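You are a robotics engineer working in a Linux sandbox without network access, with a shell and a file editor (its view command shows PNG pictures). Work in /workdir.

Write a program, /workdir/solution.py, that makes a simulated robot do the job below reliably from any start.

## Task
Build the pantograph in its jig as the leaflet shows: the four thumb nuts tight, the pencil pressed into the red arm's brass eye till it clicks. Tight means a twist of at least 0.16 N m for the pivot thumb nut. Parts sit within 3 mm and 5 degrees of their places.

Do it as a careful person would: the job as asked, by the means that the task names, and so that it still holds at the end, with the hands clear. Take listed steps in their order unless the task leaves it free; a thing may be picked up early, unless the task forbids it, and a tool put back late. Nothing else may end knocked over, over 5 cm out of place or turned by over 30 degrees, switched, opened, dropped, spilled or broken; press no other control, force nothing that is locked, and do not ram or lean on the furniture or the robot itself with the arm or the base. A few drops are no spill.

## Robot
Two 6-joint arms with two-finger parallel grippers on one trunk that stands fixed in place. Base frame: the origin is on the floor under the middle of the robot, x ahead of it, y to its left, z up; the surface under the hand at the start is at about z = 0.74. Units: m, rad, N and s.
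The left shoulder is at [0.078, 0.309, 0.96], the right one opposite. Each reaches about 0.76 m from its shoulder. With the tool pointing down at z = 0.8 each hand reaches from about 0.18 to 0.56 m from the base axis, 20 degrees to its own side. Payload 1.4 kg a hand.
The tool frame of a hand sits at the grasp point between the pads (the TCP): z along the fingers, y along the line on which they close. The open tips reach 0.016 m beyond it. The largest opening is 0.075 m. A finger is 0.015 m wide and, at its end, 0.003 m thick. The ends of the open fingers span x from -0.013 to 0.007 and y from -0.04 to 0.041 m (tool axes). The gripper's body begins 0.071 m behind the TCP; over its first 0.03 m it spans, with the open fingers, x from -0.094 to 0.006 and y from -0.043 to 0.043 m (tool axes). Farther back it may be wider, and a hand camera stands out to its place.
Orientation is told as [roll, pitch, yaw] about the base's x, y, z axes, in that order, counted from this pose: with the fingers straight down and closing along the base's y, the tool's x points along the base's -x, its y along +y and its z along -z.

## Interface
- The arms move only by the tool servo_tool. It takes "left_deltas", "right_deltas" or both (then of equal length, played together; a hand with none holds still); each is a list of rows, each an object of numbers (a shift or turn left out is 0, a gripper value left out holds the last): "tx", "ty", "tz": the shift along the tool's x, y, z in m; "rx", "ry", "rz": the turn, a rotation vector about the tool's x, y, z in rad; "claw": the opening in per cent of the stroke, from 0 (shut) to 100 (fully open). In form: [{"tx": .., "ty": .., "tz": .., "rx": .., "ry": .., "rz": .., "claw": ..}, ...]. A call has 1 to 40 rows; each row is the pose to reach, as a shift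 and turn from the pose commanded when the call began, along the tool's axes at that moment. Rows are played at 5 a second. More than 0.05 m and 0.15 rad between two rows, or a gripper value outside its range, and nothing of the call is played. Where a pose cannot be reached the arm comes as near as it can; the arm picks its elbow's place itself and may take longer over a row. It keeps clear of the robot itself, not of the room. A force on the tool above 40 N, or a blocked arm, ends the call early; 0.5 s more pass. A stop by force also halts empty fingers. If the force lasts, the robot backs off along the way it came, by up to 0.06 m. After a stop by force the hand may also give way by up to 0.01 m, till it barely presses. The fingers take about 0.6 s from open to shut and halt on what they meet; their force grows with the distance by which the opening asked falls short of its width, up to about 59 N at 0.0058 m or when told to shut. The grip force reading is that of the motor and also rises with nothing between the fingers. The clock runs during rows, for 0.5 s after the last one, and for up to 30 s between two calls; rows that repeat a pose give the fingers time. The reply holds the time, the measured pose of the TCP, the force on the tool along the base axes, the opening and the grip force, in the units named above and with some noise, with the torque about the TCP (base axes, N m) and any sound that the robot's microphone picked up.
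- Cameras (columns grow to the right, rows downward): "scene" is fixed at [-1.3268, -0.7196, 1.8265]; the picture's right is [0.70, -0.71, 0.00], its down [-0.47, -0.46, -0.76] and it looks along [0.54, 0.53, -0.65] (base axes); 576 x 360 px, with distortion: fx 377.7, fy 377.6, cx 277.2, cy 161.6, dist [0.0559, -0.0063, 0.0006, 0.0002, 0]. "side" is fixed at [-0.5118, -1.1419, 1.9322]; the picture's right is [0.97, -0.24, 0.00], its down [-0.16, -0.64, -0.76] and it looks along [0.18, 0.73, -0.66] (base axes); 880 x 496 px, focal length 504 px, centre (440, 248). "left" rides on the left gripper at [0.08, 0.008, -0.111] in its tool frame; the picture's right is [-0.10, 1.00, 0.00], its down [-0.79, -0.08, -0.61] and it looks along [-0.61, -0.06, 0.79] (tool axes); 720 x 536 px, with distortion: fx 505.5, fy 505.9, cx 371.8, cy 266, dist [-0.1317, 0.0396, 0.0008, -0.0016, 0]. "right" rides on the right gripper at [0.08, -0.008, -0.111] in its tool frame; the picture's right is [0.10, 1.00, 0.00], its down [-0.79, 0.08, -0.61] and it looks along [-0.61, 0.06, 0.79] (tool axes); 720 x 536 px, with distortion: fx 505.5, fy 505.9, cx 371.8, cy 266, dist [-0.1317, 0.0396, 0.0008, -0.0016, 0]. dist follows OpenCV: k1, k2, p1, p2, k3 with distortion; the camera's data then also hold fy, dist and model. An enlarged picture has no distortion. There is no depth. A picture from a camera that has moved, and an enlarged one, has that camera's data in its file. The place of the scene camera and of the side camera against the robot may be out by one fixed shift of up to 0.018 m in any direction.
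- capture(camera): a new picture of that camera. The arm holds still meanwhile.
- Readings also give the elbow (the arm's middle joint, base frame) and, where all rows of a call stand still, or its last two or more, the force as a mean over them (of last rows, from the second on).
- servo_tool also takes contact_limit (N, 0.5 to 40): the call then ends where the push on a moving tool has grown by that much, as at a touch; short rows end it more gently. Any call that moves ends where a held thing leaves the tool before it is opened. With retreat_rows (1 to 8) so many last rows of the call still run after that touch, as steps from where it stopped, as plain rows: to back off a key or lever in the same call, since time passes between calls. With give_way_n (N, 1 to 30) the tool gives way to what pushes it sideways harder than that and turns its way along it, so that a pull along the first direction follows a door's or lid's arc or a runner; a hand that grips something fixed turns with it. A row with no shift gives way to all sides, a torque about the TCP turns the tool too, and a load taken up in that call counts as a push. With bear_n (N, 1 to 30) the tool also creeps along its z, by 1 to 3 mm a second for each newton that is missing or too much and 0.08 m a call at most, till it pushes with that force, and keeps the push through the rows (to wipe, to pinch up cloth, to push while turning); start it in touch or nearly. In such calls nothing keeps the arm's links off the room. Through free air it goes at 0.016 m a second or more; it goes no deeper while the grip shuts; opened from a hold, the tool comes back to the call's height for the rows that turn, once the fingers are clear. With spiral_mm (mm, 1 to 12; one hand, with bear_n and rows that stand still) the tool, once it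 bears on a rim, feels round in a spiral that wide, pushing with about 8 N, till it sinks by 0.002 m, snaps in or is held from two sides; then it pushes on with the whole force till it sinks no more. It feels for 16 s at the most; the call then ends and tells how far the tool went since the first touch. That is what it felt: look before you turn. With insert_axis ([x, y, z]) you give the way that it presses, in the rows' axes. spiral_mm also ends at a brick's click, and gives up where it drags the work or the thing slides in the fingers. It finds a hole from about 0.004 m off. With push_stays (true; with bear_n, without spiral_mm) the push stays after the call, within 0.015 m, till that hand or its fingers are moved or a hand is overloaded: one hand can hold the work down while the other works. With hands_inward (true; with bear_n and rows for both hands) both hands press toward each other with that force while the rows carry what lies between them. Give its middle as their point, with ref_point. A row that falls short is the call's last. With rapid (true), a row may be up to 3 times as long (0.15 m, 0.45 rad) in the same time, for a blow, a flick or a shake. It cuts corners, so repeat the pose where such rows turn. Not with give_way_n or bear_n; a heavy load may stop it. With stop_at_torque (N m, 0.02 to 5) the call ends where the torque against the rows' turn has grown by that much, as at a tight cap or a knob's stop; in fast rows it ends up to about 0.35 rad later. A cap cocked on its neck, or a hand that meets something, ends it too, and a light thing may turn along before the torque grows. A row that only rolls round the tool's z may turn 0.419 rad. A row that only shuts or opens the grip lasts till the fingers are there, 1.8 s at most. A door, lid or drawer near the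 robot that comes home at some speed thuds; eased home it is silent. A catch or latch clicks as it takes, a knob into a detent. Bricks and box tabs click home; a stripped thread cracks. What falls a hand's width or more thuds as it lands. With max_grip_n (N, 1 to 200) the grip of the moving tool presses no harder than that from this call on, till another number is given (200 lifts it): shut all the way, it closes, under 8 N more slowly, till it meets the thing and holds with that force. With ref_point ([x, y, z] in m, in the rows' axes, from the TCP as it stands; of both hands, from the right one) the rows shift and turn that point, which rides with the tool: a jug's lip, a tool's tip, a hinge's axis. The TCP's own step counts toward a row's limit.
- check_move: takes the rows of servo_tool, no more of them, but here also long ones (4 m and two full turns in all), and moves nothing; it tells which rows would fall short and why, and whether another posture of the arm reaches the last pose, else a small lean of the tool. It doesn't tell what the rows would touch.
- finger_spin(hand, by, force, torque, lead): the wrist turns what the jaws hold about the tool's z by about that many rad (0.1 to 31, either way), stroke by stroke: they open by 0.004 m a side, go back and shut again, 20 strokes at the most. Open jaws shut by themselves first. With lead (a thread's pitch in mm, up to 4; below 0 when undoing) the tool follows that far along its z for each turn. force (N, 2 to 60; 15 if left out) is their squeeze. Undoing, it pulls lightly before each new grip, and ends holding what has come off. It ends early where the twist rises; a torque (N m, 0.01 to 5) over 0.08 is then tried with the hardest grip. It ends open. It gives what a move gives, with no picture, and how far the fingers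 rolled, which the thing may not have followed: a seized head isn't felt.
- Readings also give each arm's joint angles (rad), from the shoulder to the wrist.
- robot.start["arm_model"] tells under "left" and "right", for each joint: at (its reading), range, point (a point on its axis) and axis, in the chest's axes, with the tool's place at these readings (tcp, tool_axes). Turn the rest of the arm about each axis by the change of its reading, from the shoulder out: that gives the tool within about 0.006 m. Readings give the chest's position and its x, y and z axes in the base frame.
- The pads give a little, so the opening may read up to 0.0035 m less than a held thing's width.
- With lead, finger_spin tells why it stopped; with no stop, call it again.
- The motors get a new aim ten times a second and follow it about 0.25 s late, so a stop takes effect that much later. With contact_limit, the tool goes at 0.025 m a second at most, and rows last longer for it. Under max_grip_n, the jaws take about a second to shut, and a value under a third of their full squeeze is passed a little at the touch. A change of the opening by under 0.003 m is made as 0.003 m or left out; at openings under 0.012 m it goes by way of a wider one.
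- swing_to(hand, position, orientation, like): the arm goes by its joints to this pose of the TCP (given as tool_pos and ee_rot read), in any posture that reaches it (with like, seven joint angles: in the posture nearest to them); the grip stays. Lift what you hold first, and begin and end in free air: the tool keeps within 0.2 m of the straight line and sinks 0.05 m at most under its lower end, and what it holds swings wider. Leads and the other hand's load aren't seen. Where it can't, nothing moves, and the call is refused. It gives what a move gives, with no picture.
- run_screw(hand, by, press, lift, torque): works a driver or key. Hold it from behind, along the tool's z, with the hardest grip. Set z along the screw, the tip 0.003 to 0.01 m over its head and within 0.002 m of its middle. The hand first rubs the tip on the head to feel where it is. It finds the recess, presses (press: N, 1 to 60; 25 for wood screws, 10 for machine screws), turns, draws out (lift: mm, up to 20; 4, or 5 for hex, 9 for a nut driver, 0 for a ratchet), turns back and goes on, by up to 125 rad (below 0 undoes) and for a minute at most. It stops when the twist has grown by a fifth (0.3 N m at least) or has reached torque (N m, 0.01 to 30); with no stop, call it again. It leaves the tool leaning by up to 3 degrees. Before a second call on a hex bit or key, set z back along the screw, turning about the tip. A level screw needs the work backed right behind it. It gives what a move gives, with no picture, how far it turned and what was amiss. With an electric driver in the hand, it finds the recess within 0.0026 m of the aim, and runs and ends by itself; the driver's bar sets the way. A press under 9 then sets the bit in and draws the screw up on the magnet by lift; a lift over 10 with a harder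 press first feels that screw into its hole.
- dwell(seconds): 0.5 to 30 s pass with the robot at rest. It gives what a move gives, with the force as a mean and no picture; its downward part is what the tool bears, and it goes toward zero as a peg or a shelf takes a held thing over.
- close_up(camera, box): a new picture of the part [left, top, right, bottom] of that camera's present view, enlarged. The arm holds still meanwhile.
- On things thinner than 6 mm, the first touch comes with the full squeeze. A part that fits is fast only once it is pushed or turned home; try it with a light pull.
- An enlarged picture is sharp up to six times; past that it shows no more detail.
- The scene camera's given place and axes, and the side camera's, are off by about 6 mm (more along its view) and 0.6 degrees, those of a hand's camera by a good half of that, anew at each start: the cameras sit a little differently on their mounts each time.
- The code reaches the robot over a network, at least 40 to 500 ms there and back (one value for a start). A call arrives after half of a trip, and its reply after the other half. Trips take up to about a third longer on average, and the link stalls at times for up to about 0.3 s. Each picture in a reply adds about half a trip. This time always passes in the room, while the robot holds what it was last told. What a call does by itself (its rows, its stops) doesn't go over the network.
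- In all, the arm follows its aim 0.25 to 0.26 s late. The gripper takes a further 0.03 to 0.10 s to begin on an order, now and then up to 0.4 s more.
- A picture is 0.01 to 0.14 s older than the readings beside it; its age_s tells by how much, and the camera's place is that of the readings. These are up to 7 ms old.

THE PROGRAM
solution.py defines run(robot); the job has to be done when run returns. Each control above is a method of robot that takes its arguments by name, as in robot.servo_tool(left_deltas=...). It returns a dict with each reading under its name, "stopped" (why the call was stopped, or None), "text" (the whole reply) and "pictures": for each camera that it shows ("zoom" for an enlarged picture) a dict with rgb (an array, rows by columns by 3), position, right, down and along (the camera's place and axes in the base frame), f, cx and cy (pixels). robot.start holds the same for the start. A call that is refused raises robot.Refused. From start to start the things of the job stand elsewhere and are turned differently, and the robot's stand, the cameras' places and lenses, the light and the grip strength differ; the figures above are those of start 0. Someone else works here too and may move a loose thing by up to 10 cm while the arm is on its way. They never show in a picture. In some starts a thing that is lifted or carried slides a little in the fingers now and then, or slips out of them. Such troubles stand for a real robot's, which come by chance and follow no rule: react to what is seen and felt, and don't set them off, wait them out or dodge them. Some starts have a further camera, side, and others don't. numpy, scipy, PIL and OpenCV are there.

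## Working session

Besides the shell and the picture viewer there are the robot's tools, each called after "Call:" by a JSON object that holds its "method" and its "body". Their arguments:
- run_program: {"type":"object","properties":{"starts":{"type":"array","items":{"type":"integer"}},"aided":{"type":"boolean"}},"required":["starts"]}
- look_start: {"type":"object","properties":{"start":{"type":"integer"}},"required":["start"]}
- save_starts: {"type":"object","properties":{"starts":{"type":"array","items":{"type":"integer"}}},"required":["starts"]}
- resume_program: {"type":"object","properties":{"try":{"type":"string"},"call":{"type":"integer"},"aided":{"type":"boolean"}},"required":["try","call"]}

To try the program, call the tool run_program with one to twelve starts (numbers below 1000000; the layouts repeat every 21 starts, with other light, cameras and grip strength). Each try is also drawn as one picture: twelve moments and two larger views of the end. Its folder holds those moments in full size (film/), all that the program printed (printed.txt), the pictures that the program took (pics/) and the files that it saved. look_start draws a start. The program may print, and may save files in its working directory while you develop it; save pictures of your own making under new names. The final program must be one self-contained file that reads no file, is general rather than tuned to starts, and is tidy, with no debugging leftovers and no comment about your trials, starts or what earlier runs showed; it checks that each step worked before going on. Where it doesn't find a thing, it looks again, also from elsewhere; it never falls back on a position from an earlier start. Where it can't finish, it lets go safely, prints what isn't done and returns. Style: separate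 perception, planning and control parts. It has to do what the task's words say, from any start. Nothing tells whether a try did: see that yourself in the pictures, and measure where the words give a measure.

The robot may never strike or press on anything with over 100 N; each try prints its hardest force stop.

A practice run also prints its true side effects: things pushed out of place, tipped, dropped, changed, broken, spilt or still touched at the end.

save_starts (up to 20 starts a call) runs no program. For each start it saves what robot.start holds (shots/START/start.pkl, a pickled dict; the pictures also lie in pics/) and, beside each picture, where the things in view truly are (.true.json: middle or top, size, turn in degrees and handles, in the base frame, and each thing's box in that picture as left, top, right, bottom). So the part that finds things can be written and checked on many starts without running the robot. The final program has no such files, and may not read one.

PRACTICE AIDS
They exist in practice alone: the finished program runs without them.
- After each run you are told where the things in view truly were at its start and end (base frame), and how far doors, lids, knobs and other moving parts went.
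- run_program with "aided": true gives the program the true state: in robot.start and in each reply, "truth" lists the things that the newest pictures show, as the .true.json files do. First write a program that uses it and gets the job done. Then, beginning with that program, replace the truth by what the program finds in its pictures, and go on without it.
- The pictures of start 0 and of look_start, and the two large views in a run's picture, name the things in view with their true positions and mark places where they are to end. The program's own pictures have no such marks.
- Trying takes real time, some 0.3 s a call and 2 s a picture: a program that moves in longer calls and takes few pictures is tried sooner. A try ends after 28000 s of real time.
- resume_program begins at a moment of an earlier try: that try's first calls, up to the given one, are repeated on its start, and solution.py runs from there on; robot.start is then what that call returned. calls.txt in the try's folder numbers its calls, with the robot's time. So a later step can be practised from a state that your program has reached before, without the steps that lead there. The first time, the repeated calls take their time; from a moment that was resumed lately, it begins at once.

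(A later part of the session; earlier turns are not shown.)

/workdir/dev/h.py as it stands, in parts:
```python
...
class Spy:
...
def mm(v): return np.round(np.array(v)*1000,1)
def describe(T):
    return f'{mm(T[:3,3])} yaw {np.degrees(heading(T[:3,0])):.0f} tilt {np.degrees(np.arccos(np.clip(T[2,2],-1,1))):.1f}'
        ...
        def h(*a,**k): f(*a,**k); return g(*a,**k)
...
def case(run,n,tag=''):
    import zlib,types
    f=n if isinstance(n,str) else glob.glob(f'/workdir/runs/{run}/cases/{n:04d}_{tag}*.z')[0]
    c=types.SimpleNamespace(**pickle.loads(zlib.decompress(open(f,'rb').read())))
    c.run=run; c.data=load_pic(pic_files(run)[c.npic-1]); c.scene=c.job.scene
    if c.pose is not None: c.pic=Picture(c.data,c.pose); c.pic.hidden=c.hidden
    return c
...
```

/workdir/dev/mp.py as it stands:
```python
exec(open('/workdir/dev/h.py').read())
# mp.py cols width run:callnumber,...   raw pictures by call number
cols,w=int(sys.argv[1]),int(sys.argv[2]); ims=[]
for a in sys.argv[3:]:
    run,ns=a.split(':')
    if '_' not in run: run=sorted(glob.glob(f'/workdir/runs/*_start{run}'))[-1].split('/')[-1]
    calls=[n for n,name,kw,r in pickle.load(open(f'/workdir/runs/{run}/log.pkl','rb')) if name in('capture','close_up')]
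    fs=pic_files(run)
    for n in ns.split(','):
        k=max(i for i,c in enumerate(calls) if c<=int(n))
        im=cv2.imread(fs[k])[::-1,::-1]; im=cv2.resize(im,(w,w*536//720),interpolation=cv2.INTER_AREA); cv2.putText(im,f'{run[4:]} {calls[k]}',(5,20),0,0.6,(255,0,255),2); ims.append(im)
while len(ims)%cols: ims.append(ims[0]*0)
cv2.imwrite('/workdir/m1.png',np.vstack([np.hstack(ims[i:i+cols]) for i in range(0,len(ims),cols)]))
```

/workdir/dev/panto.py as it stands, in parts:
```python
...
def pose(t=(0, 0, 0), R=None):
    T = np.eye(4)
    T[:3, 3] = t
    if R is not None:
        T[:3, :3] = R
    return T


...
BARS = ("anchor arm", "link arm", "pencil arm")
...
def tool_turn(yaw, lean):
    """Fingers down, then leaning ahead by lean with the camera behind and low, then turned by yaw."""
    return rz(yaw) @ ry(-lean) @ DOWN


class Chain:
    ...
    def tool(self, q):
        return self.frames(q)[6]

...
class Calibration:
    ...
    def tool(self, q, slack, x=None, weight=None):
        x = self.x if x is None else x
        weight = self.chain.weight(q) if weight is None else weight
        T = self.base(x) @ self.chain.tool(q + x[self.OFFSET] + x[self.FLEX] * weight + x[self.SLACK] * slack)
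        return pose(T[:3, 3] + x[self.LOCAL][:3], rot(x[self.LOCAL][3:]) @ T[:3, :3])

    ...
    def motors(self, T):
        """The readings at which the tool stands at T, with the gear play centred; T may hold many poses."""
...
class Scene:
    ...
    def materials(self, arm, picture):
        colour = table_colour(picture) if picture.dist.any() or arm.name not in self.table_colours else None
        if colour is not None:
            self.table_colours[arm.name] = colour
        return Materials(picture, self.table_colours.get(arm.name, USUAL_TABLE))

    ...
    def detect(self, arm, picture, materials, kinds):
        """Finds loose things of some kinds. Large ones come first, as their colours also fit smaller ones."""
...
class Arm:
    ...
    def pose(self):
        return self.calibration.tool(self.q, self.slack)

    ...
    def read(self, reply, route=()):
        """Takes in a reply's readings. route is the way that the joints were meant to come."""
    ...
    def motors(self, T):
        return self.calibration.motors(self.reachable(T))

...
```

View /workdir/m1.png

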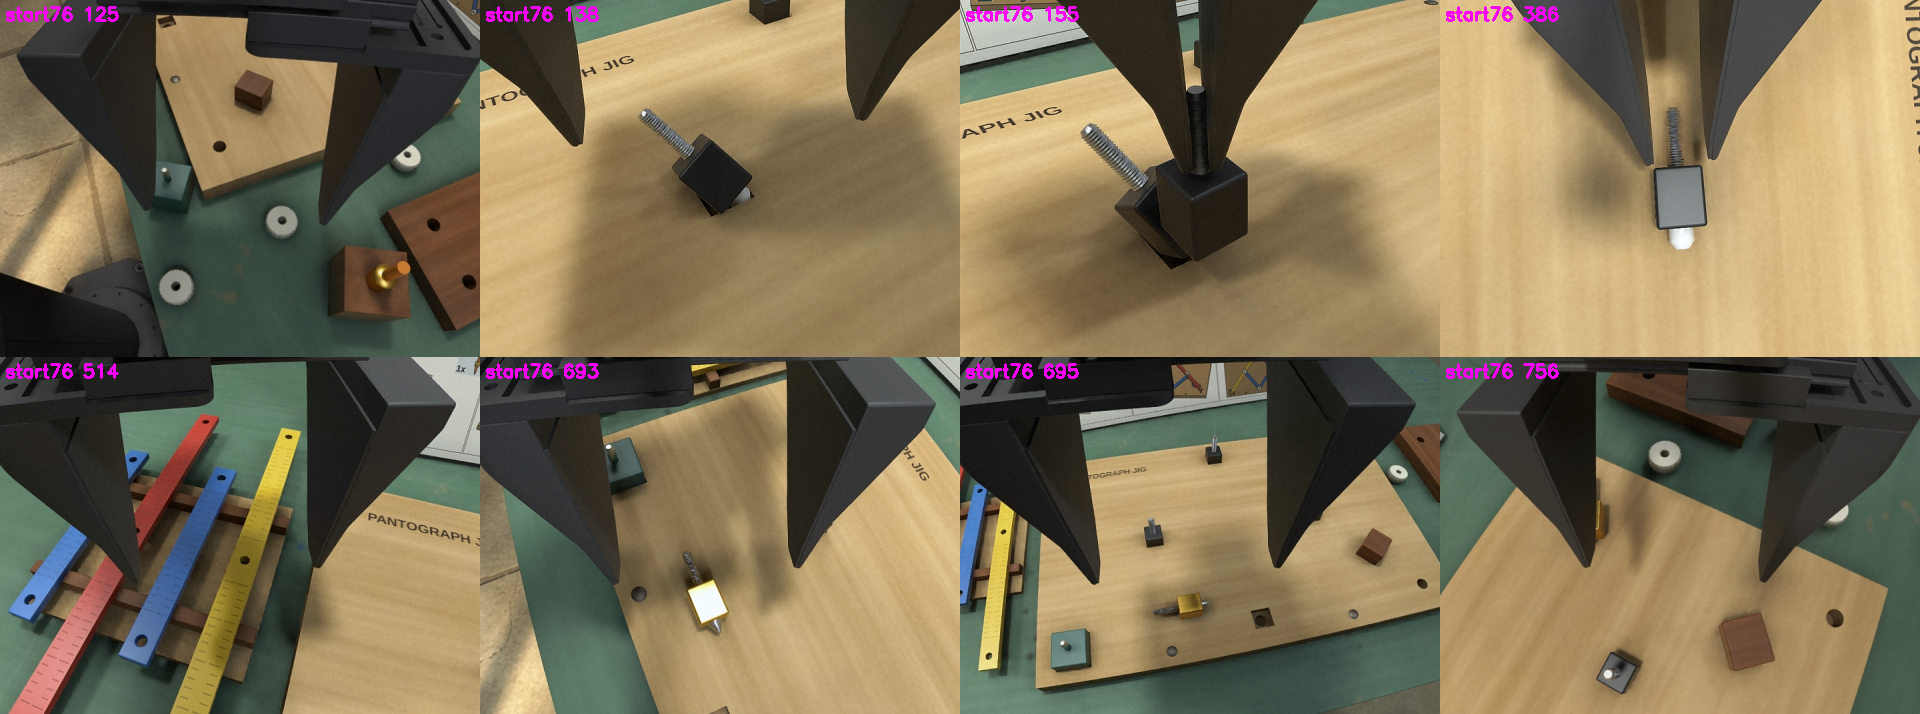

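```bash
cd /workdir; for s in 70 71 72 73 74 75 76 77 78 79 80 81; do grep prepared runs/050_start$s/printed.txt | sed 's/np.float64//g' | python -c "
import sys,re
l=sys.stdin.read(); print($s,l[:12],[(k,s) for k,s in re.findall(r\"\('([a-z ]+)', \(([0-9.]+)\)\",l) if k[:4] in('anch','link','penc')])"; done; sed -n 52,66p runs/050_start74/printed.txt | cut -c1-170; sed -n 48,118p runs/050_start73/printed.txt | grep -v nofix| cut -c1-170; cat dev/h9.py
```

```text
70 [35 71s] pre [('pencil i', '0.7'), ('anchor b', '0.81'), ('anchor a', '0.85'), ('pencil a', '0.8')]
71 [35 81s] pre [('anchor b', '0.65'), ('pencil i', '0.65'), ('anchor a', '0.77'), ('anchor a', '0.27')]
72 [75 161s] pr [('anchor b', '0.81'), ('anchor a', '0.56'), ('pencil a', '0.66')]
73 [53 112s] pr [('pencil i', '0.76'), ('anchor b', '0.75')]
74 [75 184s] pr [('pencil i', '0.74'), ('anchor b', '0.73'), ('pencil a', '0.82')]
75 [39 74s] pre [('pencil i', '0.72'), ('anchor b', '0.72'), ('anchor a', '0.9')]
76 [75 175s] pr [('anchor b', '0.71'), ('pencil i', '0.54')]
77 [35 66s] pre [('pencil i', '0.81'), ('anchor b', '0.85'), ('anchor a', '0.67')]
78 [53 111s] pr [('anchor b', '0.74'), ('pencil i', '0.78'), ('anchor a', '0.87'), ('pencil a', '0.82')]
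79 [53 116s] pr [('pencil i', '0.73'), ('anchor b', '0.69'), ('link arm', '0.45')]
80 [55 134s] pr [('pencil i', '0.72'), ('anchor b', '0.73'), ('anchor a', '0.67')]
81 [75 163s] pr [('anchor b', '0.76'), ('pencil i', '0.81')]
[206 411s]   measure tracer post 0.75 72 [-0.4 -0.4 -3.7] [ 441.1 -202.   764.5] yaw -118 tilt 85.4
[214 427s]   hold 0.85 59 [ 1.1 -0.4  1.2] [-2.2  4.3 -1.9] 0.0044
[217 429s]   hold 0.86 59 [ 1.  -0.5  1.3] [-2.8  4.6 -2.2] 0.0044
[221 439s]   work [-6.9 -7.8 -8.3] tilt 0.8 [-1.6, -0.2, 7.4] 
[224 442s]   seated tracer post 0.99 58 [-0.2 -0.2 -0.3]
[ck 224 call 224 t=442]
[224 442s] STEP yellow arm
[224 442s] seek [ 441.5 -220.6  768.8]
[230 454s] survey
yellow arm: no anchor arm is found
[288 574s] REGROUP [('left', None, 0.075)]
[ck 288 call 288 t=574]
[288 574s] STEP far
[289 574s]   nofix
[290 574s]   seated pivot post 0.0 0 [0. 0. 0.]
[182 303s]   measure hidden
[196 318s]   hold 0.47 71 [ 0.4 -0.9  4.9] [ 0.1  3.7 -0.3] 0.0175
[197 322s]   work [24.6 75.5  7.2] tilt 89.9 [-0.1, 0.3, 1.3] 
[201 328s]  inspect: not seen tracer post [404.9  92.  767.1] False
[201 328s]  pick tracer post 0.55 left final 5.6 0.006  [421 117 780] L39 y-118 -> [376  23 790] L48 y1 lying
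[205 339s]   measure tracer post 0.3 83 [ 4.8 11.   0.4] [446.5 167.4 768.1] yaw -139 tilt 86.7
tracer: the tracer post is not where it was
[205 339s] REGROUP [('left', None, 0.0184)]
[ck 206 call 206 t=342]
[206 342s] STEP tracer
[215 353s]   occupant None
[217 362s]  inspect: not seen tracer post [432.7 139.6 768.8] False
[220 383s]  pick tracer post 0.73 left RELAY 12.9 0.024 rough [673  43 764] L50 y-40 -> False lying
[223 404s]   measure tracer post 0.82 85 [-0.7 -0.7  0.7] [667.9  21.4 749.2] yaw 161 tilt 90.8
tracer: the tracer post is out of reach
[223 404s] REGROUP [('left', None, 0.0359)]
[ck 224 call 224 t=406]
[224 406s] STEP tracer
[233 416s]   occupant None
[236 438s]  pick tracer post 0.72 left RELAY 12.9 0.032 rough [676  37 763] L50 y-14 -> False lying
[239 459s]   measure tracer post 0.8 81 [ 2.8 -0.8  2. ] [672.   21.2 750.5] yaw 172 tilt 90.6
tracer: the tracer post is out of reach
[239 459s] REGROUP [('left', None, 0.0441)]
[ck 240 call 240 t=462]
[240 462s] STEP tracer
[249 471s]   occupant None
[252 490s]  pick tracer post 0.77 left RELAY 14.1 0.032 rough [675  37 762] L47 y2 -> False lying
[255 513s]   measure tracer post 0.92 76 [2.3 1.4 0.6] [671.3  22.9 749.2] yaw -172 tilt 90.6
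tracer: the tracer post is out of reach
[255 513s] REGROUP [('left', None, 0.0441)]
[ck 256 call 256 t=516]
[256 516s] STEP tracer
[265 525s]   occupant None
[268 547s]  pick tracer post 0.74 left RELAY 14.0 0.028 rough [674  44 762] L47 y-56 -> False lying
[272 570s]   measure tracer post 0.88 85 [-1.7  1.4 -0.1] [669.1  22.4 748.3] yaw -169 tilt 90.2
[284 587s]   work [105.8   2.    6.8] tilt 91.1 [0.8, -0.3, 2.9] 
[290 604s]  pick tracer post 0.6 right RELAY 9.4 0.018  [492  14 778] L20 y66 -> [416 -49 778] L20 y31 lying
[294 610s]   measure tracer post 0.67 77 [-0.2  0.2 -0.4] [501.3  35.6 768.5] yaw -159 tilt 89.6
[303 620s]   hold 0.58 52 [1.9 0.2 2.5] [0.3 2.6 0.2] 0.0171
[304 624s]   work [ 23.9 -77.7   8.2] tilt 89.3 [0.1, -0.5, 4.4] 
[310 641s]  pick tracer post 0.67 right RELAY 9.0 0.018  [417 -51 779] L1 y32 -> [408 -60 779] L0 y61 lying
[316 659s]   measure tracer post 0.83 76 [-0.2  0.6 -1.5] [402.  -59.  767.4] yaw 120 tilt 90.0
[324 668s]   hold 0.74 49 [ 0.9  0.2 -0.7] [-0.  -0.5 -0. ] 0.0173
[325 672s]   work [ 24.6 -76.1   6.6] tilt 90.2 [0.2, -0.3, 3.3] 
[331 686s]  pick tracer post 0.69 left final 6.0 0.006  [420 -38 778] L34 y59 -> [375  23 788] L58 y1 lying
[335 691s]   measure tracer post 0.74 85 [ 0.4  0.  -0.4] [397.5 -76.8 769.1] yaw -71 tilt 91.1
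[343 702s]   hold 0.83 61 [ 0.7 -0.5  0.3] [0.1 0.8 0.2] 0.0046
[346 704s]   hold 0.86 60 [ 0.7 -0.5 -0. ] [0.1 2.1 0.4] 0.0046
[349 712s]   work [-11.2  10.2  -9.3] tilt 0.9 [-6.1, 3.3, 10.4] 
[352 715s]   seated tracer post 0.92 51 [-0.   0.2 -0.1]
[ck 352 call 352 t=715]
[352 715s] STEP yellow arm
[354 720s]  inspect: not seen anchor arm [507.9 310.3 758.9] False
[354 720s] seek [507.9 310.3 758.9]
[360 728s] survey
yellow arm: no anchor arm is found
[420 841s] REGROUP [('left', None, 0.0745)]
[ck 420 call 420 t=841]
[420 841s] STEP far
[422 841s]   seated pivot post 0.0 0 [0. 0. 0.]
[425 844s]   seated pivot post 0.75 56 [-0.3 -0.1  0.1]
[428 848s]   seated pivot post 0.87 55 [ 0.2 -0.4 -0.7]
"""bar detection on recorded pictures: h9.py glob part astray"""
exec(open('/workdir/dev/h.py').read())
import time
for R in sorted(glob.glob('/workdir/runs/'+sys.argv[1]))[int(sys.argv[2])::2]:
    run=R.split('/')[-1]
    for f in sorted(glob.glob(R+'/cases/*_se*.z')):
        c=case(run,f); S=c.scene
        if c.tag=='seated' and c.thing.kind not in BARS or c.tag=='search' and 'link arm' not in c.kinds: continue
        arm=next(a for a in c.job.arms if not a.parked); M=S.materials(arm,c.pic); t0=time.time(); out=[]
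        if c.tag=='seated': c.thing.seat=None
        for astray in ((),BARS):
            S.astray=set(astray)
            for g in S.detect(arm,c.pic,M,BARS):
                if norm(g.pose[:3,3]-c.pic.eye)<0.5:
                    out.append(f"{g.kind[0]}{g.score*100:.0f} z{g.pose[2,3]*1000-740:.0f} p{np.degrees(g.pose[2,0]):.0f}{'J' if S.on_board(g.pose[:3,3]) else ''}")
            out.append('||')
        if len(out)>2 or c.tag=='seated': print(run[9:],c.n,c.thing.kind[:4] if c.tag=='seated' else '',' '.join(out),flush=True)
```

```bash
cd /workdir; cat > /tmp/fb.py <<'E'
exec(open('/workdir/dev/h.py').read())
run=sys.argv[1]
gb,rb=panto.guess_bar,panto.refine_bar
def guess(picture,stuff,pixels,half,top):
    r=gb(picture,stuff,pixels,half,top); print('   guess',half,len(pixels),r and (mm(r[0][:3,3]),round(r[1],2))); return r
def ref(*a):
    r=rb(*a); print('     fit',round(r.support,2),r.count,describe(r.pose)); return r
panto.guess_bar=guess; panto.refine_bar=ref
for f in sorted(glob.glob(f'/workdir/runs/{run}/cases/*_search.z'))[:int(sys.argv[2])]:
    c=case(run,f); S=c.scene
    if c.arm.name!='left': continue
    print(c.n,c.arm.name,mm(c.pic.eye))
    r=S.detect(c.arm,c.pic,S.materials(c.arm,c.pic),BARS); print([(x.kind,round(x.score,2)) for x in r])
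E
python /tmp/fb.py 050_start74 16; python dev/mp.py 3 640 050_start74:29,31,33,45,47,49
```

```text
31 left [425.1  87.2 953.1]
   guess 0.0818 21 None
   guess 0.0818 21 None
   guess 0.0818 15 None
   guess 0.0818 13 None
   guess 0.15200000000000002 23 (array([1203. , -274.6,  756. ]), np.float64(0.23))
     fit 0.48 85 [1201.9 -269.4  756. ] yaw 168 tilt 0.2
   guess 0.15200000000000002 21 None
   guess 0.15200000000000002 19 None
   guess 0.15200000000000002 17 None
[]
33 left [ 327.9  291.3 1043.8]
   guess 0.15200000000000002 631 (array([592.1, 234.4, 756. ]), np.float64(0.35))
     fit 0.43 83 [590.5 234.1 756. ] yaw -165 tilt 0.1
   guess 0.0818 1184 None
   guess 0.0818 1099 (array([440.3, 235. , 756. ]), np.float64(1.19))
     fit 0.79 110 [438.5 234.3 756. ] yaw -165 tilt 0.2
   guess 0.15200000000000002 1364 (array([430.8, 273.1, 756. ]), np.float64(0.76))
     fit 0.95 87 [428.  272.7 756. ] yaw -165 tilt 0.5
[('link arm', 0.79), ('pencil arm', np.float64(0.91))]
35 left [ 250.7   63.  1043.2]
   guess 0.15200000000000002 307 (array([ 318.2, -219. ,  756. ]), np.float64(0.16))
     fit 0.3 65 [ 318.7 -219.8  756. ] yaw 93 tilt 0.2
   guess 0.15200000000000002 40 None
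   guess 0.15200000000000002 21 None
   guess 0.15200000000000002 7 None
[]
51 left [464.8  95.5 926.3]
   guess 0.15200000000000002 24 None
   guess 0.15200000000000002 17 None
   guess 0.15200000000000002 9 None
   guess 0.0818 26 (array([1208.1,   16.3,  756. ]), np.float64(0.6))
     fit 0.32 53 [1207.8   15.3  756. ] yaw 155 tilt 0.0
   guess 0.0818 24 None
   guess 0.0818 24 None
   guess 0.0818 11 None
   guess 0.15200000000000002 93 (array([ 582.7, -731.2,  756. ]), np.float64(0.44))
     fit 0.7 36 [ 573.4 -736.   756. ] yaw 147 tilt 0.2
   guess 0.15200000000000002 25 None
   guess 0.15200000000000002 21 None
   guess 0.15200000000000002 8 None
[('pencil arm', np.float64(0.54))]
53 left [ 318.1  273.8 1052.6]
   guess 0.15200000000000002 436 (array([567.3, 228.4, 756. ]), np.float64(0.4))
     fit 0.49 80 [569.  228.1 755.9] yaw -165 tilt 0.2
   guess 0.15200000000000002 125 None
   guess 0.15200000000000002 57 None
   guess 0.15200000000000002 7 None
   guess 0.0818 1046 (array([437.3, 234. , 756. ]), np.float64(1.15))
     fit 0.79 110 [438.9 234.1 755.7] yaw -165 tilt 0.4
   guess 0.0818 577 (array([415.7, 313.5, 756. ]), np.float64(0.52))
     fit 0.97 54 [417.8 311.3 755.9] yaw -165 tilt 0.3
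   guess 0.15200000000000002 225 None
[('link arm', 0.79), ('link arm', np.float64(0.79))]
55 left [ 269.2  117.6 1043.3]
[]
```

View /workdir/m1.png

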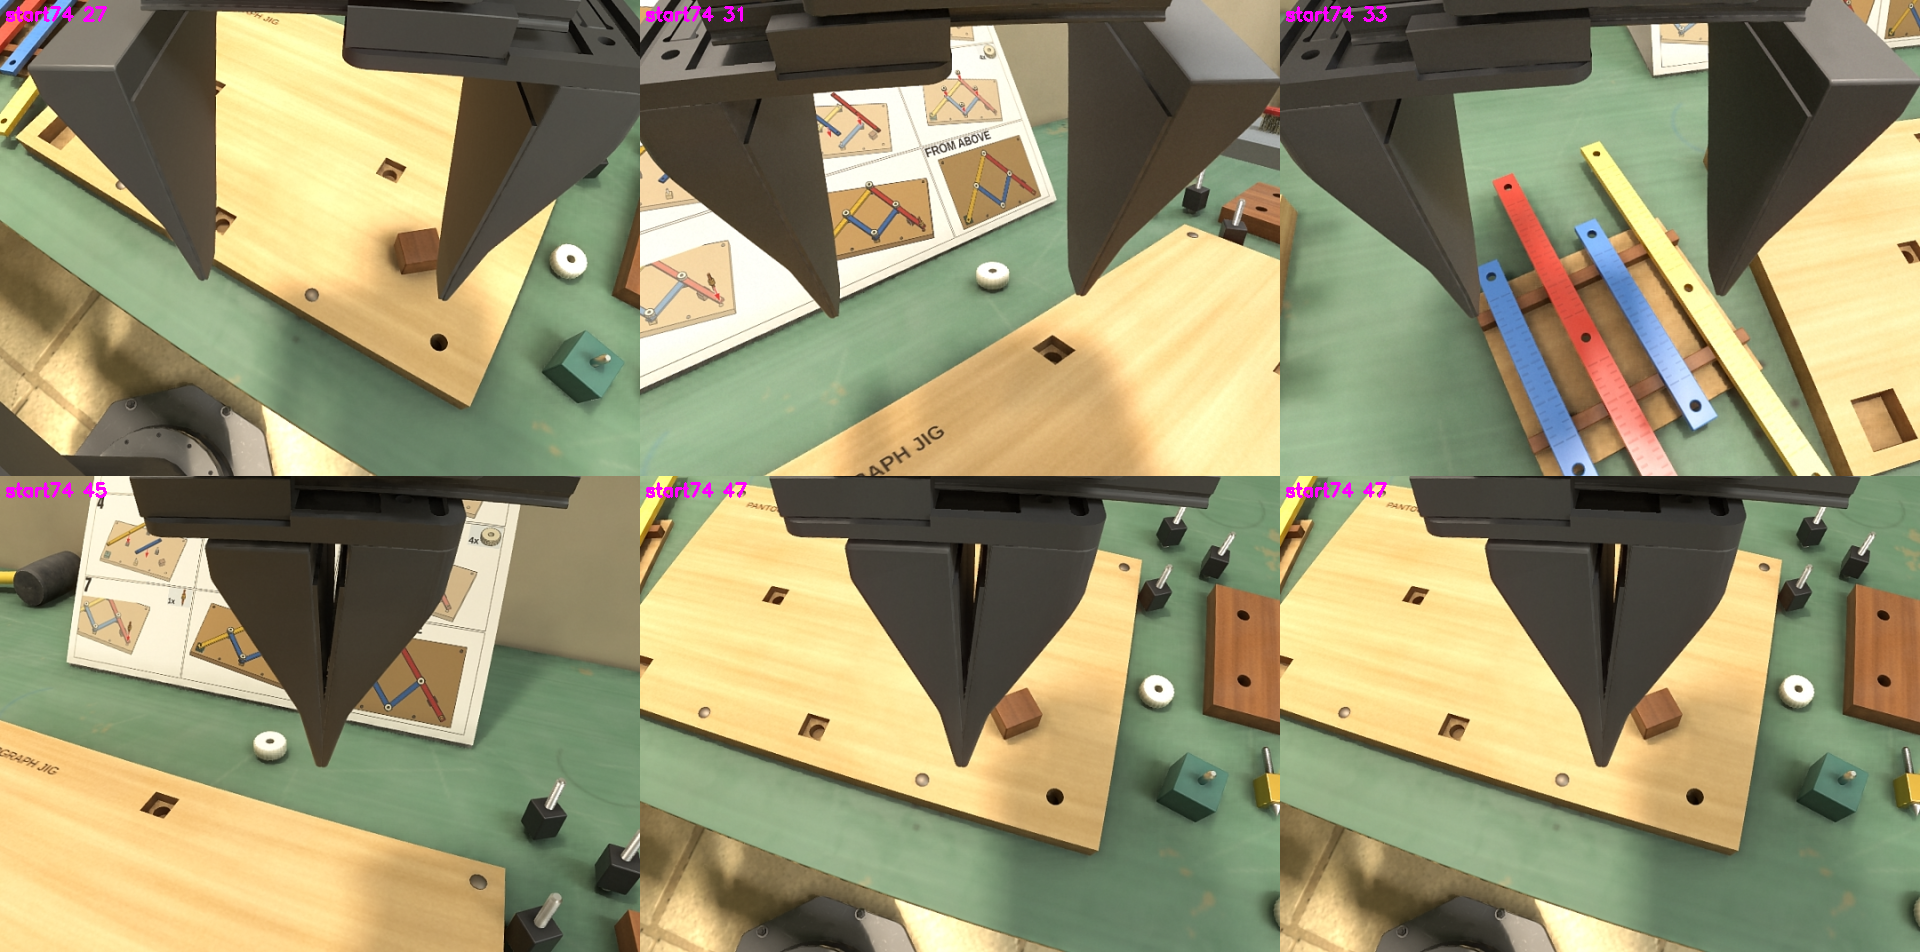

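```bash
cd /workdir; cat > /tmp/ym.py <<'E'
exec(open('/workdir/dev/h.py').read())
ims=[]
for a in sys.argv[2:]:
    run,ns=a.split(':')
    for n in ns.split(','):
        c=case('050_start'+run,int(n),'search'); M=c.scene.materials(c.arm,c.pic)
        im=c.pic.rgb[...,::-1].copy(); m=M[sys.argv[1]]>0.5; 
        o=im.copy(); o[m]=(255,0,255)
        ims.append(np.vstack([im[::-1,::-1],o[::-1,::-1]]))
        print(run,n,c.scene.table_colours)
cv2.imwrite('/workdir/m1.png',cv2.resize(np.hstack(ims),None,fx=0.66,fy=0.66,interpolation=cv2.INTER_AREA))
E
ls runs/050_start73/cases | grep search | tr '\n' ' ' | cut -c1-900; python /tmp/ym.py yellow 74:33 73:354 76:33 81:33
```

```text
0019_search.z 0021_search.z 0023_search.z 0025_search.z 0027_search.z 0031_search.z 0033_search.z 0035_search.z 0039_search.z 0041_search.z 0043_search.z 0045_search.z 0047_search.z 0051_search.z 0053_search.z 0057_search.z 0083_search.z 0112_search.z 0143_search.z 0178_search.z 0201_search.z 0217_search.z 0220_search.z 0236_search.z 0252_search.z 0268_search.z 0290_search.z 0310_search.z 0331_search.z 0354_search.z 0356_search.z 0358_search.z 0360_search.z 0364_search.z 0366_search.z 0368_search.z 0370_search.z 0372_search.z 0376_search.z 0378_search.z 0380_search.z 0384_search.z 0386_search.z 0388_search.z 0390_search.z 0392_search.z 0396_search.z 0398_search.z 0400_search.z 0404_search.z 0406_search.z 0408_search.z 0410_search.z 0412_search.z 0416_search.z 0418_search.z 0420_search.z 0438_search.z 0440_search.z 0463_search.z 0483_search.z 0499_search.z 0528_search.z 0552_search.z 0683
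74 33 {'right': array([124. , 153.4, 118. ], dtype=float32), 'left': array([144.6, 169.6, 133.6], dtype=float32)}
73 354 {'right': array([ 82.7, 100.9,  78. ], dtype=float32), 'left': array([ 90.8, 114.3,  89.6], dtype=float32)}
76 33 {'right': array([ 84.2, 106.5,  90.1], dtype=float32), 'left': array([103.3, 135.4, 113.1], dtype=float32)}
81 33 {'right': array([ 94.2, 122.2, 101.6], dtype=float32), 'left': array([137. , 172. , 146.7], dtype=float32)}
```

View /workdir/m1.png

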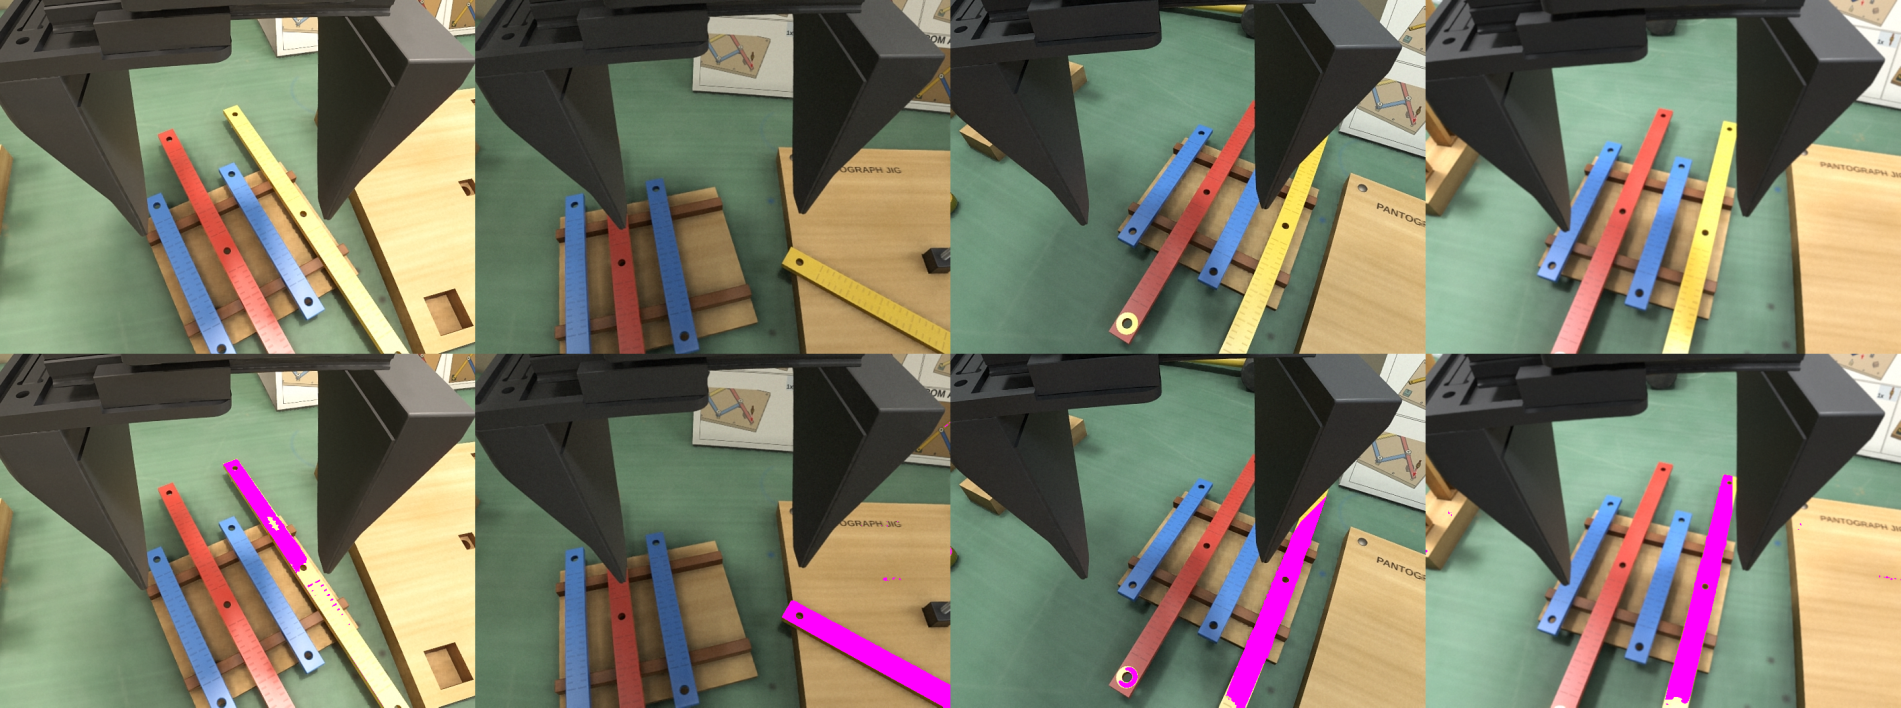

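```bash
cd /workdir; cat > /tmp/oor.py <<'E'
exec(open('/workdir/dev/h.py').read())
run='050_start73'
for a,b in ((220,223),(236,239),(252,255),(268,272)):
    c=case(run,a,'search'); d=case(run,b,'measure')
    arm0=c.job.arms[1]; arm1=d.job.arms[1]
    T=pose((0.675,0.037,0.763),tool_turn(np.radians(-14),np.radians(50)))
    print(a,arm0.calibration.motors(T).round(3),arm1.calibration.motors(T).round(3),mm(arm1.calibration.tool(arm0.calibration.motors(T),0)[:3,3]-T[:3,3]), mm(d.T[:3,3]))
E
python /tmp/oor.py; sed -n 14,44p runs/050_start77/printed.txt | grep -v nofix| cut -c1-170;  sed -n 20,42p runs/050_start79/printed.txt | grep -v nofix| cut -c1-170; sed -n 66,140p runs/050_start80/printed.txt | grep -v nofix| cut -c1-170
```

```text
220 [0.4 1.3 0.8 0.2 1.7 0.1] [0.4 1.3 0.8 0.2 1.7 0.1] [-0.2  0.  -0. ] [668.6  22.1 748.5]
236 [0.4 1.3 0.8 0.2 1.7 0.1] [0.4 1.3 0.8 0.2 1.7 0.1] [-0.1 -0.1  0. ] [669.2  22.  748.5]
252 [0.4 1.3 0.8 0.2 1.7 0.1] [0.4 1.3 0.8 0.2 1.7 0.1] [-0.5 -0.2  0.1] [669.   21.5 748.5]
268 [0.4 1.3 0.8 0.2 1.7 0.1] [0.4 1.3 0.8 0.2 1.7 0.1] [-0.8  0.  -0.4] [670.9  21.  748.5]
[64 117s]  pick pivot post 0.69 right final 4.0 0.006  [640 -65 790] L45 y1 -> [497 163 794] L46 y59 
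[68 123s]   measure pivot post 0.88 58 [ 1.2 -0.4 -1.2] [645.4 -65.1 738.7] yaw 30 tilt 1.7
[77 134s]   hold 0.98 61 [0.2 0.1 2. ] [-2.3 -1.5 -2. ] 0.0043
[80 136s]   hold 0.92 60 [0.  0.1 2.1] [-2.4 -1.5 -1.8] 0.0043
[87 146s]   work [96.  78.8 -5.9] tilt 0.9 [-3.7, -3.7, 7.8] 
[91 150s]   hold 0.98 61 [-0.  -0.   2.5] [-3.4 -3.3 -2.9] 0.0043
[96 160s]   work [119.   99.6  -8.4] tilt 0.4 [2.7, 3.0, 7.9] 
[99 163s]   seated pivot post 0.31 47 [-0.1 -0.1 -1.9]
[102 165s]   seated pivot post 0.4 77 [ 0.1 -0.7  7.6]
[105 168s]   seated pivot post 0.49 72 [ 0.3 -0.7  7.3]
left: the pivot post does not sit in its place
[105 168s] REGROUP [('right', None, 0.0749)]
[ck 106 call 106 t=171]
[106 171s] STEP left
[117 188s]   occupant None
[119 194s]  inspect: not seen pivot post [502.3 168.2 762.6] True
[119 194s]  pick pivot post 0.77 left final 4.2 0.018  [505 172 796] L35 y-4 -> [495 167 780] L35 y-1 
[123 204s]   measure pivot post 0.89 68 [ 1.7 -0.2 -1.5] [510.9 172.3 758.5] yaw -3 tilt 2.4
[133 213s]   hold 0.89 61 [ 0.6 -0.3  0.6] [ 0.4 -0.9 -0.1] 0.0168
left: the pivot post does not go into its socket
[133 213s] REGROUP [('left', 'pivot post', 0.0168)]
[137 218s]   hold 0.92 61 [ 0.6 -0.3  0.8] [ 0.4 -1.6 -0.1] 0.0168
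[138 221s]   work [108.    1.4  25.6] tilt 0.3 [0.8, 0.4, 1.8] 
[ck 140 call 140 t=224]
[140 224s] STEP right
[142 228s]  pick pivot post 0.77 left final 2.6 0.018  [491  82 796] L28 y-30 -> [492 -13 780] L28 y-1 
[146 236s]   measure pivot post 0.96 79 [ 1.6 -0.8 -1.9] [497.8  78.8 758. ] yaw 59 tilt 1.6
[155 246s]   hold 0.91 59 [ 0.7 -0.4  0.2] [-0.  -0.1 -0. ] 0.0168
[158 247s]   hold 0.99 59 [ 0.5 -0.4  0. ] [0.1 1.  0. ] 0.0168
[161 255s]   work [ 99.5 -80.7 -10.6] tilt 0.2 [-3.5, 3.3, 6.3] 
[96 197s] STEP left
[99 205s]  pick pivot post 0.81 left final 3.7 0.018  [ 362 -277  775] L46 y-79 -> [492 164 779] L46 y-0 
[102 214s]   measure pivot post 0.87 83 [-2.2 -3.3  0.5] [ 360.5 -284.9  740.4] yaw 10 tilt 1.2
[111 227s]   hold 0.91 63 [-0.  -0.5 -0.2] [-1.   0.9  1.5] 0.0168
[114 230s]   hold 0.89 62 [-0.  -0.6 -0.3] [-1.1  1.   1.6] 0.0168
[117 238s]   work [98.6 98.1 -8.3] tilt 0.2 [-1.8, 0.7, 6.9] 
[120 241s]   seated pivot post 0.44 79 [-0.3 -0.7  7.9]
[123 245s]   seated pivot post 0.32 64 [ 0.2 -0.5  1.2]
[126 249s]   seated pivot post 0.58 56 [-0.6 -1.1  1.6]
left: the pivot post does not sit in its place
[126 249s] REGROUP [('left', None, 0.0749)]
[ck 127 call 127 t=252]
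[127 252s] STEP left
[136 262s]   occupant [107.   91.7 -15.2] yaw -1 tilt 7.8
[136 262s]  pick pivot post 1.0 left final 2.3 0.018  [493 161 780] L21 y-1 -> [493 164 780] L20 y-0 
[140 270s]   measure pivot post 0.88 54 [ 1.3  0.5 -0.6] [498.  166.4 744.2] yaw -0 tilt 7.3
[148 279s]   hold 0.9 56 [-0.4 -0.3  2. ] [-0.2 -0.9  0.1] 0.0168
[151 281s]   hold 0.88 56 [-0.5 -0.4  2.1] [-0.2 -0.7  0.2] 0.0168
[153 289s]   work [ 99.3  98.6 -10.8] tilt 0.1 [-1.3, 1.4, 4.7] 
[157 292s]   seated pivot post 0.83 63 [-0.3  0.2  0.1]
[ck 157 call 157 t=292]
[225 463s] STEP yellow arm
[227 470s]  pick anchor arm 0.73 left final 4.4 0.018  [410 642 772] L20 y10 -> [458 406 790] L20 y-41 
[230 474s]   measure anchor arm 0.96 72 [-2.5 -0.3  1.8] [382.  636.9 757.9] yaw -170 tilt 0.5
[238 488s]   hold 0.89 74 [ 0.8 -0.1  2.7] [-0.  -0.5 -0.2] 0.0168
[240 490s]   hold 0.76 74 [ 0.5 -0.1  3.3] [ 0.  -0.6 -0.2] 0.0168
[243 495s]   work [162.6  45.6  38.5] tilt 0.5 [-2.6, -1.2, 1.5] 
[247 500s]   hold 0.85 74 [ 0.4 -0.1  3.5] [ 0.  -0.3 -0.2] 0.0168
[250 505s]   work [160.2  44.6  36.1] tilt 0.3 [-2.0, -1.1, -0.1] 
[252 510s]   work [160.6  44.3  14.1] tilt 0.2 [0.9, -0.5, 5.8] 
[255 514s]   seated anchor arm 0.94 58 [-0.6 -0.6  0.6]
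[ck 255 call 255 t=514]
[255 514s] STEP lower link
[259 522s]  pick link arm 0.71 left final 4.0 0.018  [335 750 768] L34 y10 -> [358 310 786] L35 y-41 
[262 527s]   measure link arm 0.84 110 [-2.5 -1.2  0.8] [365.1 754.7 756.6] yaw -171 tilt 0.4
[268 539s]   hold 0.85 110 [-1.6 -0.3  2.1] [-0.3 -0.6 -0.6] 0.0168
[270 541s]   hold 0.84 110 [-2.3 -0.5  3.7] [-0.2 -0.8 -0.8] 0.0168
[274 548s]   work [ 53.5 -45.6  37. ] tilt 0.4 [-1.4, -0.8, 2.2] 
[278 553s]   hold 0.87 110 [-2.6 -0.6  4. ] [-0.  -0.6 -0.7] 0.0168
[283 560s]   work [ 54.5 -44.8  38. ] tilt 0.4 [-1.1, 0.8, 3.1] 
[287 566s]   hold 0.85 110 [-2.6 -0.6  4.1] [ 0.  -0.4 -0.6] 0.0168
[290 571s]   work [ 55.2 -45.7  38. ] tilt 0.3 [-2.1, 0.5, 3.5] 
[294 577s]   hold 0.83 110 [-2.7 -0.6  4. ] [ 0.  -0.1 -0.5] 0.0168
[298 583s]   work [ 53.1 -43.5  37.3] tilt 0.3 [-2.5, -0.7, 3.1] 
[302 588s]   hold 0.84 110 [-2.8 -0.6  4.2] [ 0.  -0.  -0.5] 0.0168
[305 594s]   work [ 54.3 -44.2  37.5] tilt 0.1 [-1.8, -0.2, 1.5] 
[309 599s]   hold 0.79 110 [-2.8 -0.6  4.3] [ 0.  -0.  -0.5] 0.0168
[313 605s]   work [ 53.9 -45.6  37.5] tilt 0.4 [-2.8, -0.5, 2.2] 
[317 611s]   hold 0.82 110 [-2.8 -0.6  4.2] [ 0.   0.2 -0.4] 0.0168
[319 615s]   work [ 56.6 -47.   38.2] tilt 0.2 [-1.3, 0.1, 2.3] 
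[323 620s]   hold 0.75 110 [-2.9 -0.6  4.3] [-0.1  0.3 -0.3] 0.0168
[329 629s]   work [ 49.7 -41.8  35.3] tilt 0.3 [-1.6, -0.2, 0.6] 
[333 634s]   hold 0.74 110 [-3.1 -0.6  4.5] [-0.1  0.7 -0.3] 0.0168
[336 639s]   work [ 56.2 -44.9  37.6] tilt 0.2 [-2.4, 0.0, 2.4] 
[340 645s]   hold 0.76 110 [-3.1 -0.6  4.6] [-0.   0.7 -0.2] 0.0168
[343 650s]   work [ 49.9 -45.4  35.2] tilt 0.7 [-1.2, -2.1, 0.0] 
[347 655s]   hold 0.74 110 [-3.3 -0.6  4.8] [-0.   0.9 -0.2] 0.0168
[352 663s]   work [ 54.  -48.   37.8] tilt 0.3 [-2.4, -0.1, 2.7] 
[356 668s]   hold 0.77 110 [-2.8 -0.6  4.3] [-0.1 -0.  -0.1] 0.0168
[362 677s]   work [ 51.1 -42.6  33.8] tilt 1.0 [-1.0, 0.8, 1.9] 
[366 682s]   hold 0.73 110 [-3.2 -0.5  4.6] [ 0.   1.  -0.1] 0.0168
[370 689s]   work [ 57.8 -48.8  37.8] tilt 0.5 [-1.3, -0.4, 2.5] 
[374 694s]   hold 0.71 96 [-3.1 -0.5  4.2] [ 0.   1.3 -0.1] 0.0168
[384 707s]   work [ 48.9 -41.9  34.7] tilt 1.0 [-0.5, 0.2, 2.7] 
lower link: the link arm does not go over its studs
[386 711s] REGROUP [('left', 'link arm', 0.0168)]
[389 718s]   hold 0.74 96 [-2.8 -0.6  3.5] [-0.1  1.7 -0.2] 0.0168
[390 722s]   work [ 29.5 422.5  -0.8] tilt 0.7 [-0.4, 2.0, 0.3] 
[ck 392 call 392 t=725]
[392 725s] STEP right
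[394 725s]   seated pivot post 0.0 0 [0. 0. 0.]
[397 732s]   seated pivot post 0.43 77 [-0.2 -0.7  7.9]
[400 736s]   seated pivot post 0.58 78 [-0.5 -0.2  7.8]
right: the pivot post does not sit in its place
[400 736s] REGROUP [('left', None, 0.0745)]
[ck 401 call 401 t=740]
[401 740s] STEP right
[410 751s]   occupant [105.4 -88.2 -13.6] yaw 0 tilt 12.5
[410 751s]  pick pivot post 1.0 left final 2.2 0.018  [436 239 782] L13 y-2 -> [432 243 780] L20 y-1 
[414 760s]   measure pivot post 0.79 57 [ 0.2  0.1 -0.4] [434.7 244.5 746. ] yaw -0 tilt 14.5
[423 773s]   hold 0.91 54 [-0.7 -0.3  1.2] [ 0.1 -0.2 -0. ] 0.0168
[426 776s]   hold 0.89 55 [-1.  -0.3  1.6] [ 0.2 -0.3 -0. ] 0.0168
[430 786s]   work [ 95.6 -77.3  -3.1] tilt 0.9 [-5.4, 1.7, 11.6] 
[434 790s]   hold 0.87 54 [-1.4 -0.3  2.1] [-0.   0.1 -0.1] 0.0168
[438 801s]   work [ 122.6 -103.1   -2.4] tilt 1.5 [1.4, -1.9, 9.3] 
[442 805s]   hold 0.87 55 [ 0.4 -0.2  1.7] [ 0.1 -4.5 -0.1] 0.0168
[446 816s]   work [100.4 -99.1 -10.7] tilt 0.3 [-2.8, 0.4, 5.6] 
[450 820s]   seated pivot post 0.76 61 [ 0.1 -0.4 -0.8]
[453 823s]   seated pivot post 0.77 53 [ 0.2 -0.3 -0.9]
[ck 453 call 453 t=823]
[453 823s] STEP tracer
[454 823s]   seated tracer post 0.0 0 [0. 0. 0.]
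[457 828s]   seated tracer post 0.87 56 [ 0.3 -0.5  1.7]
[ck 457 call 457 t=828]
[457 828s] STEP lower link
```

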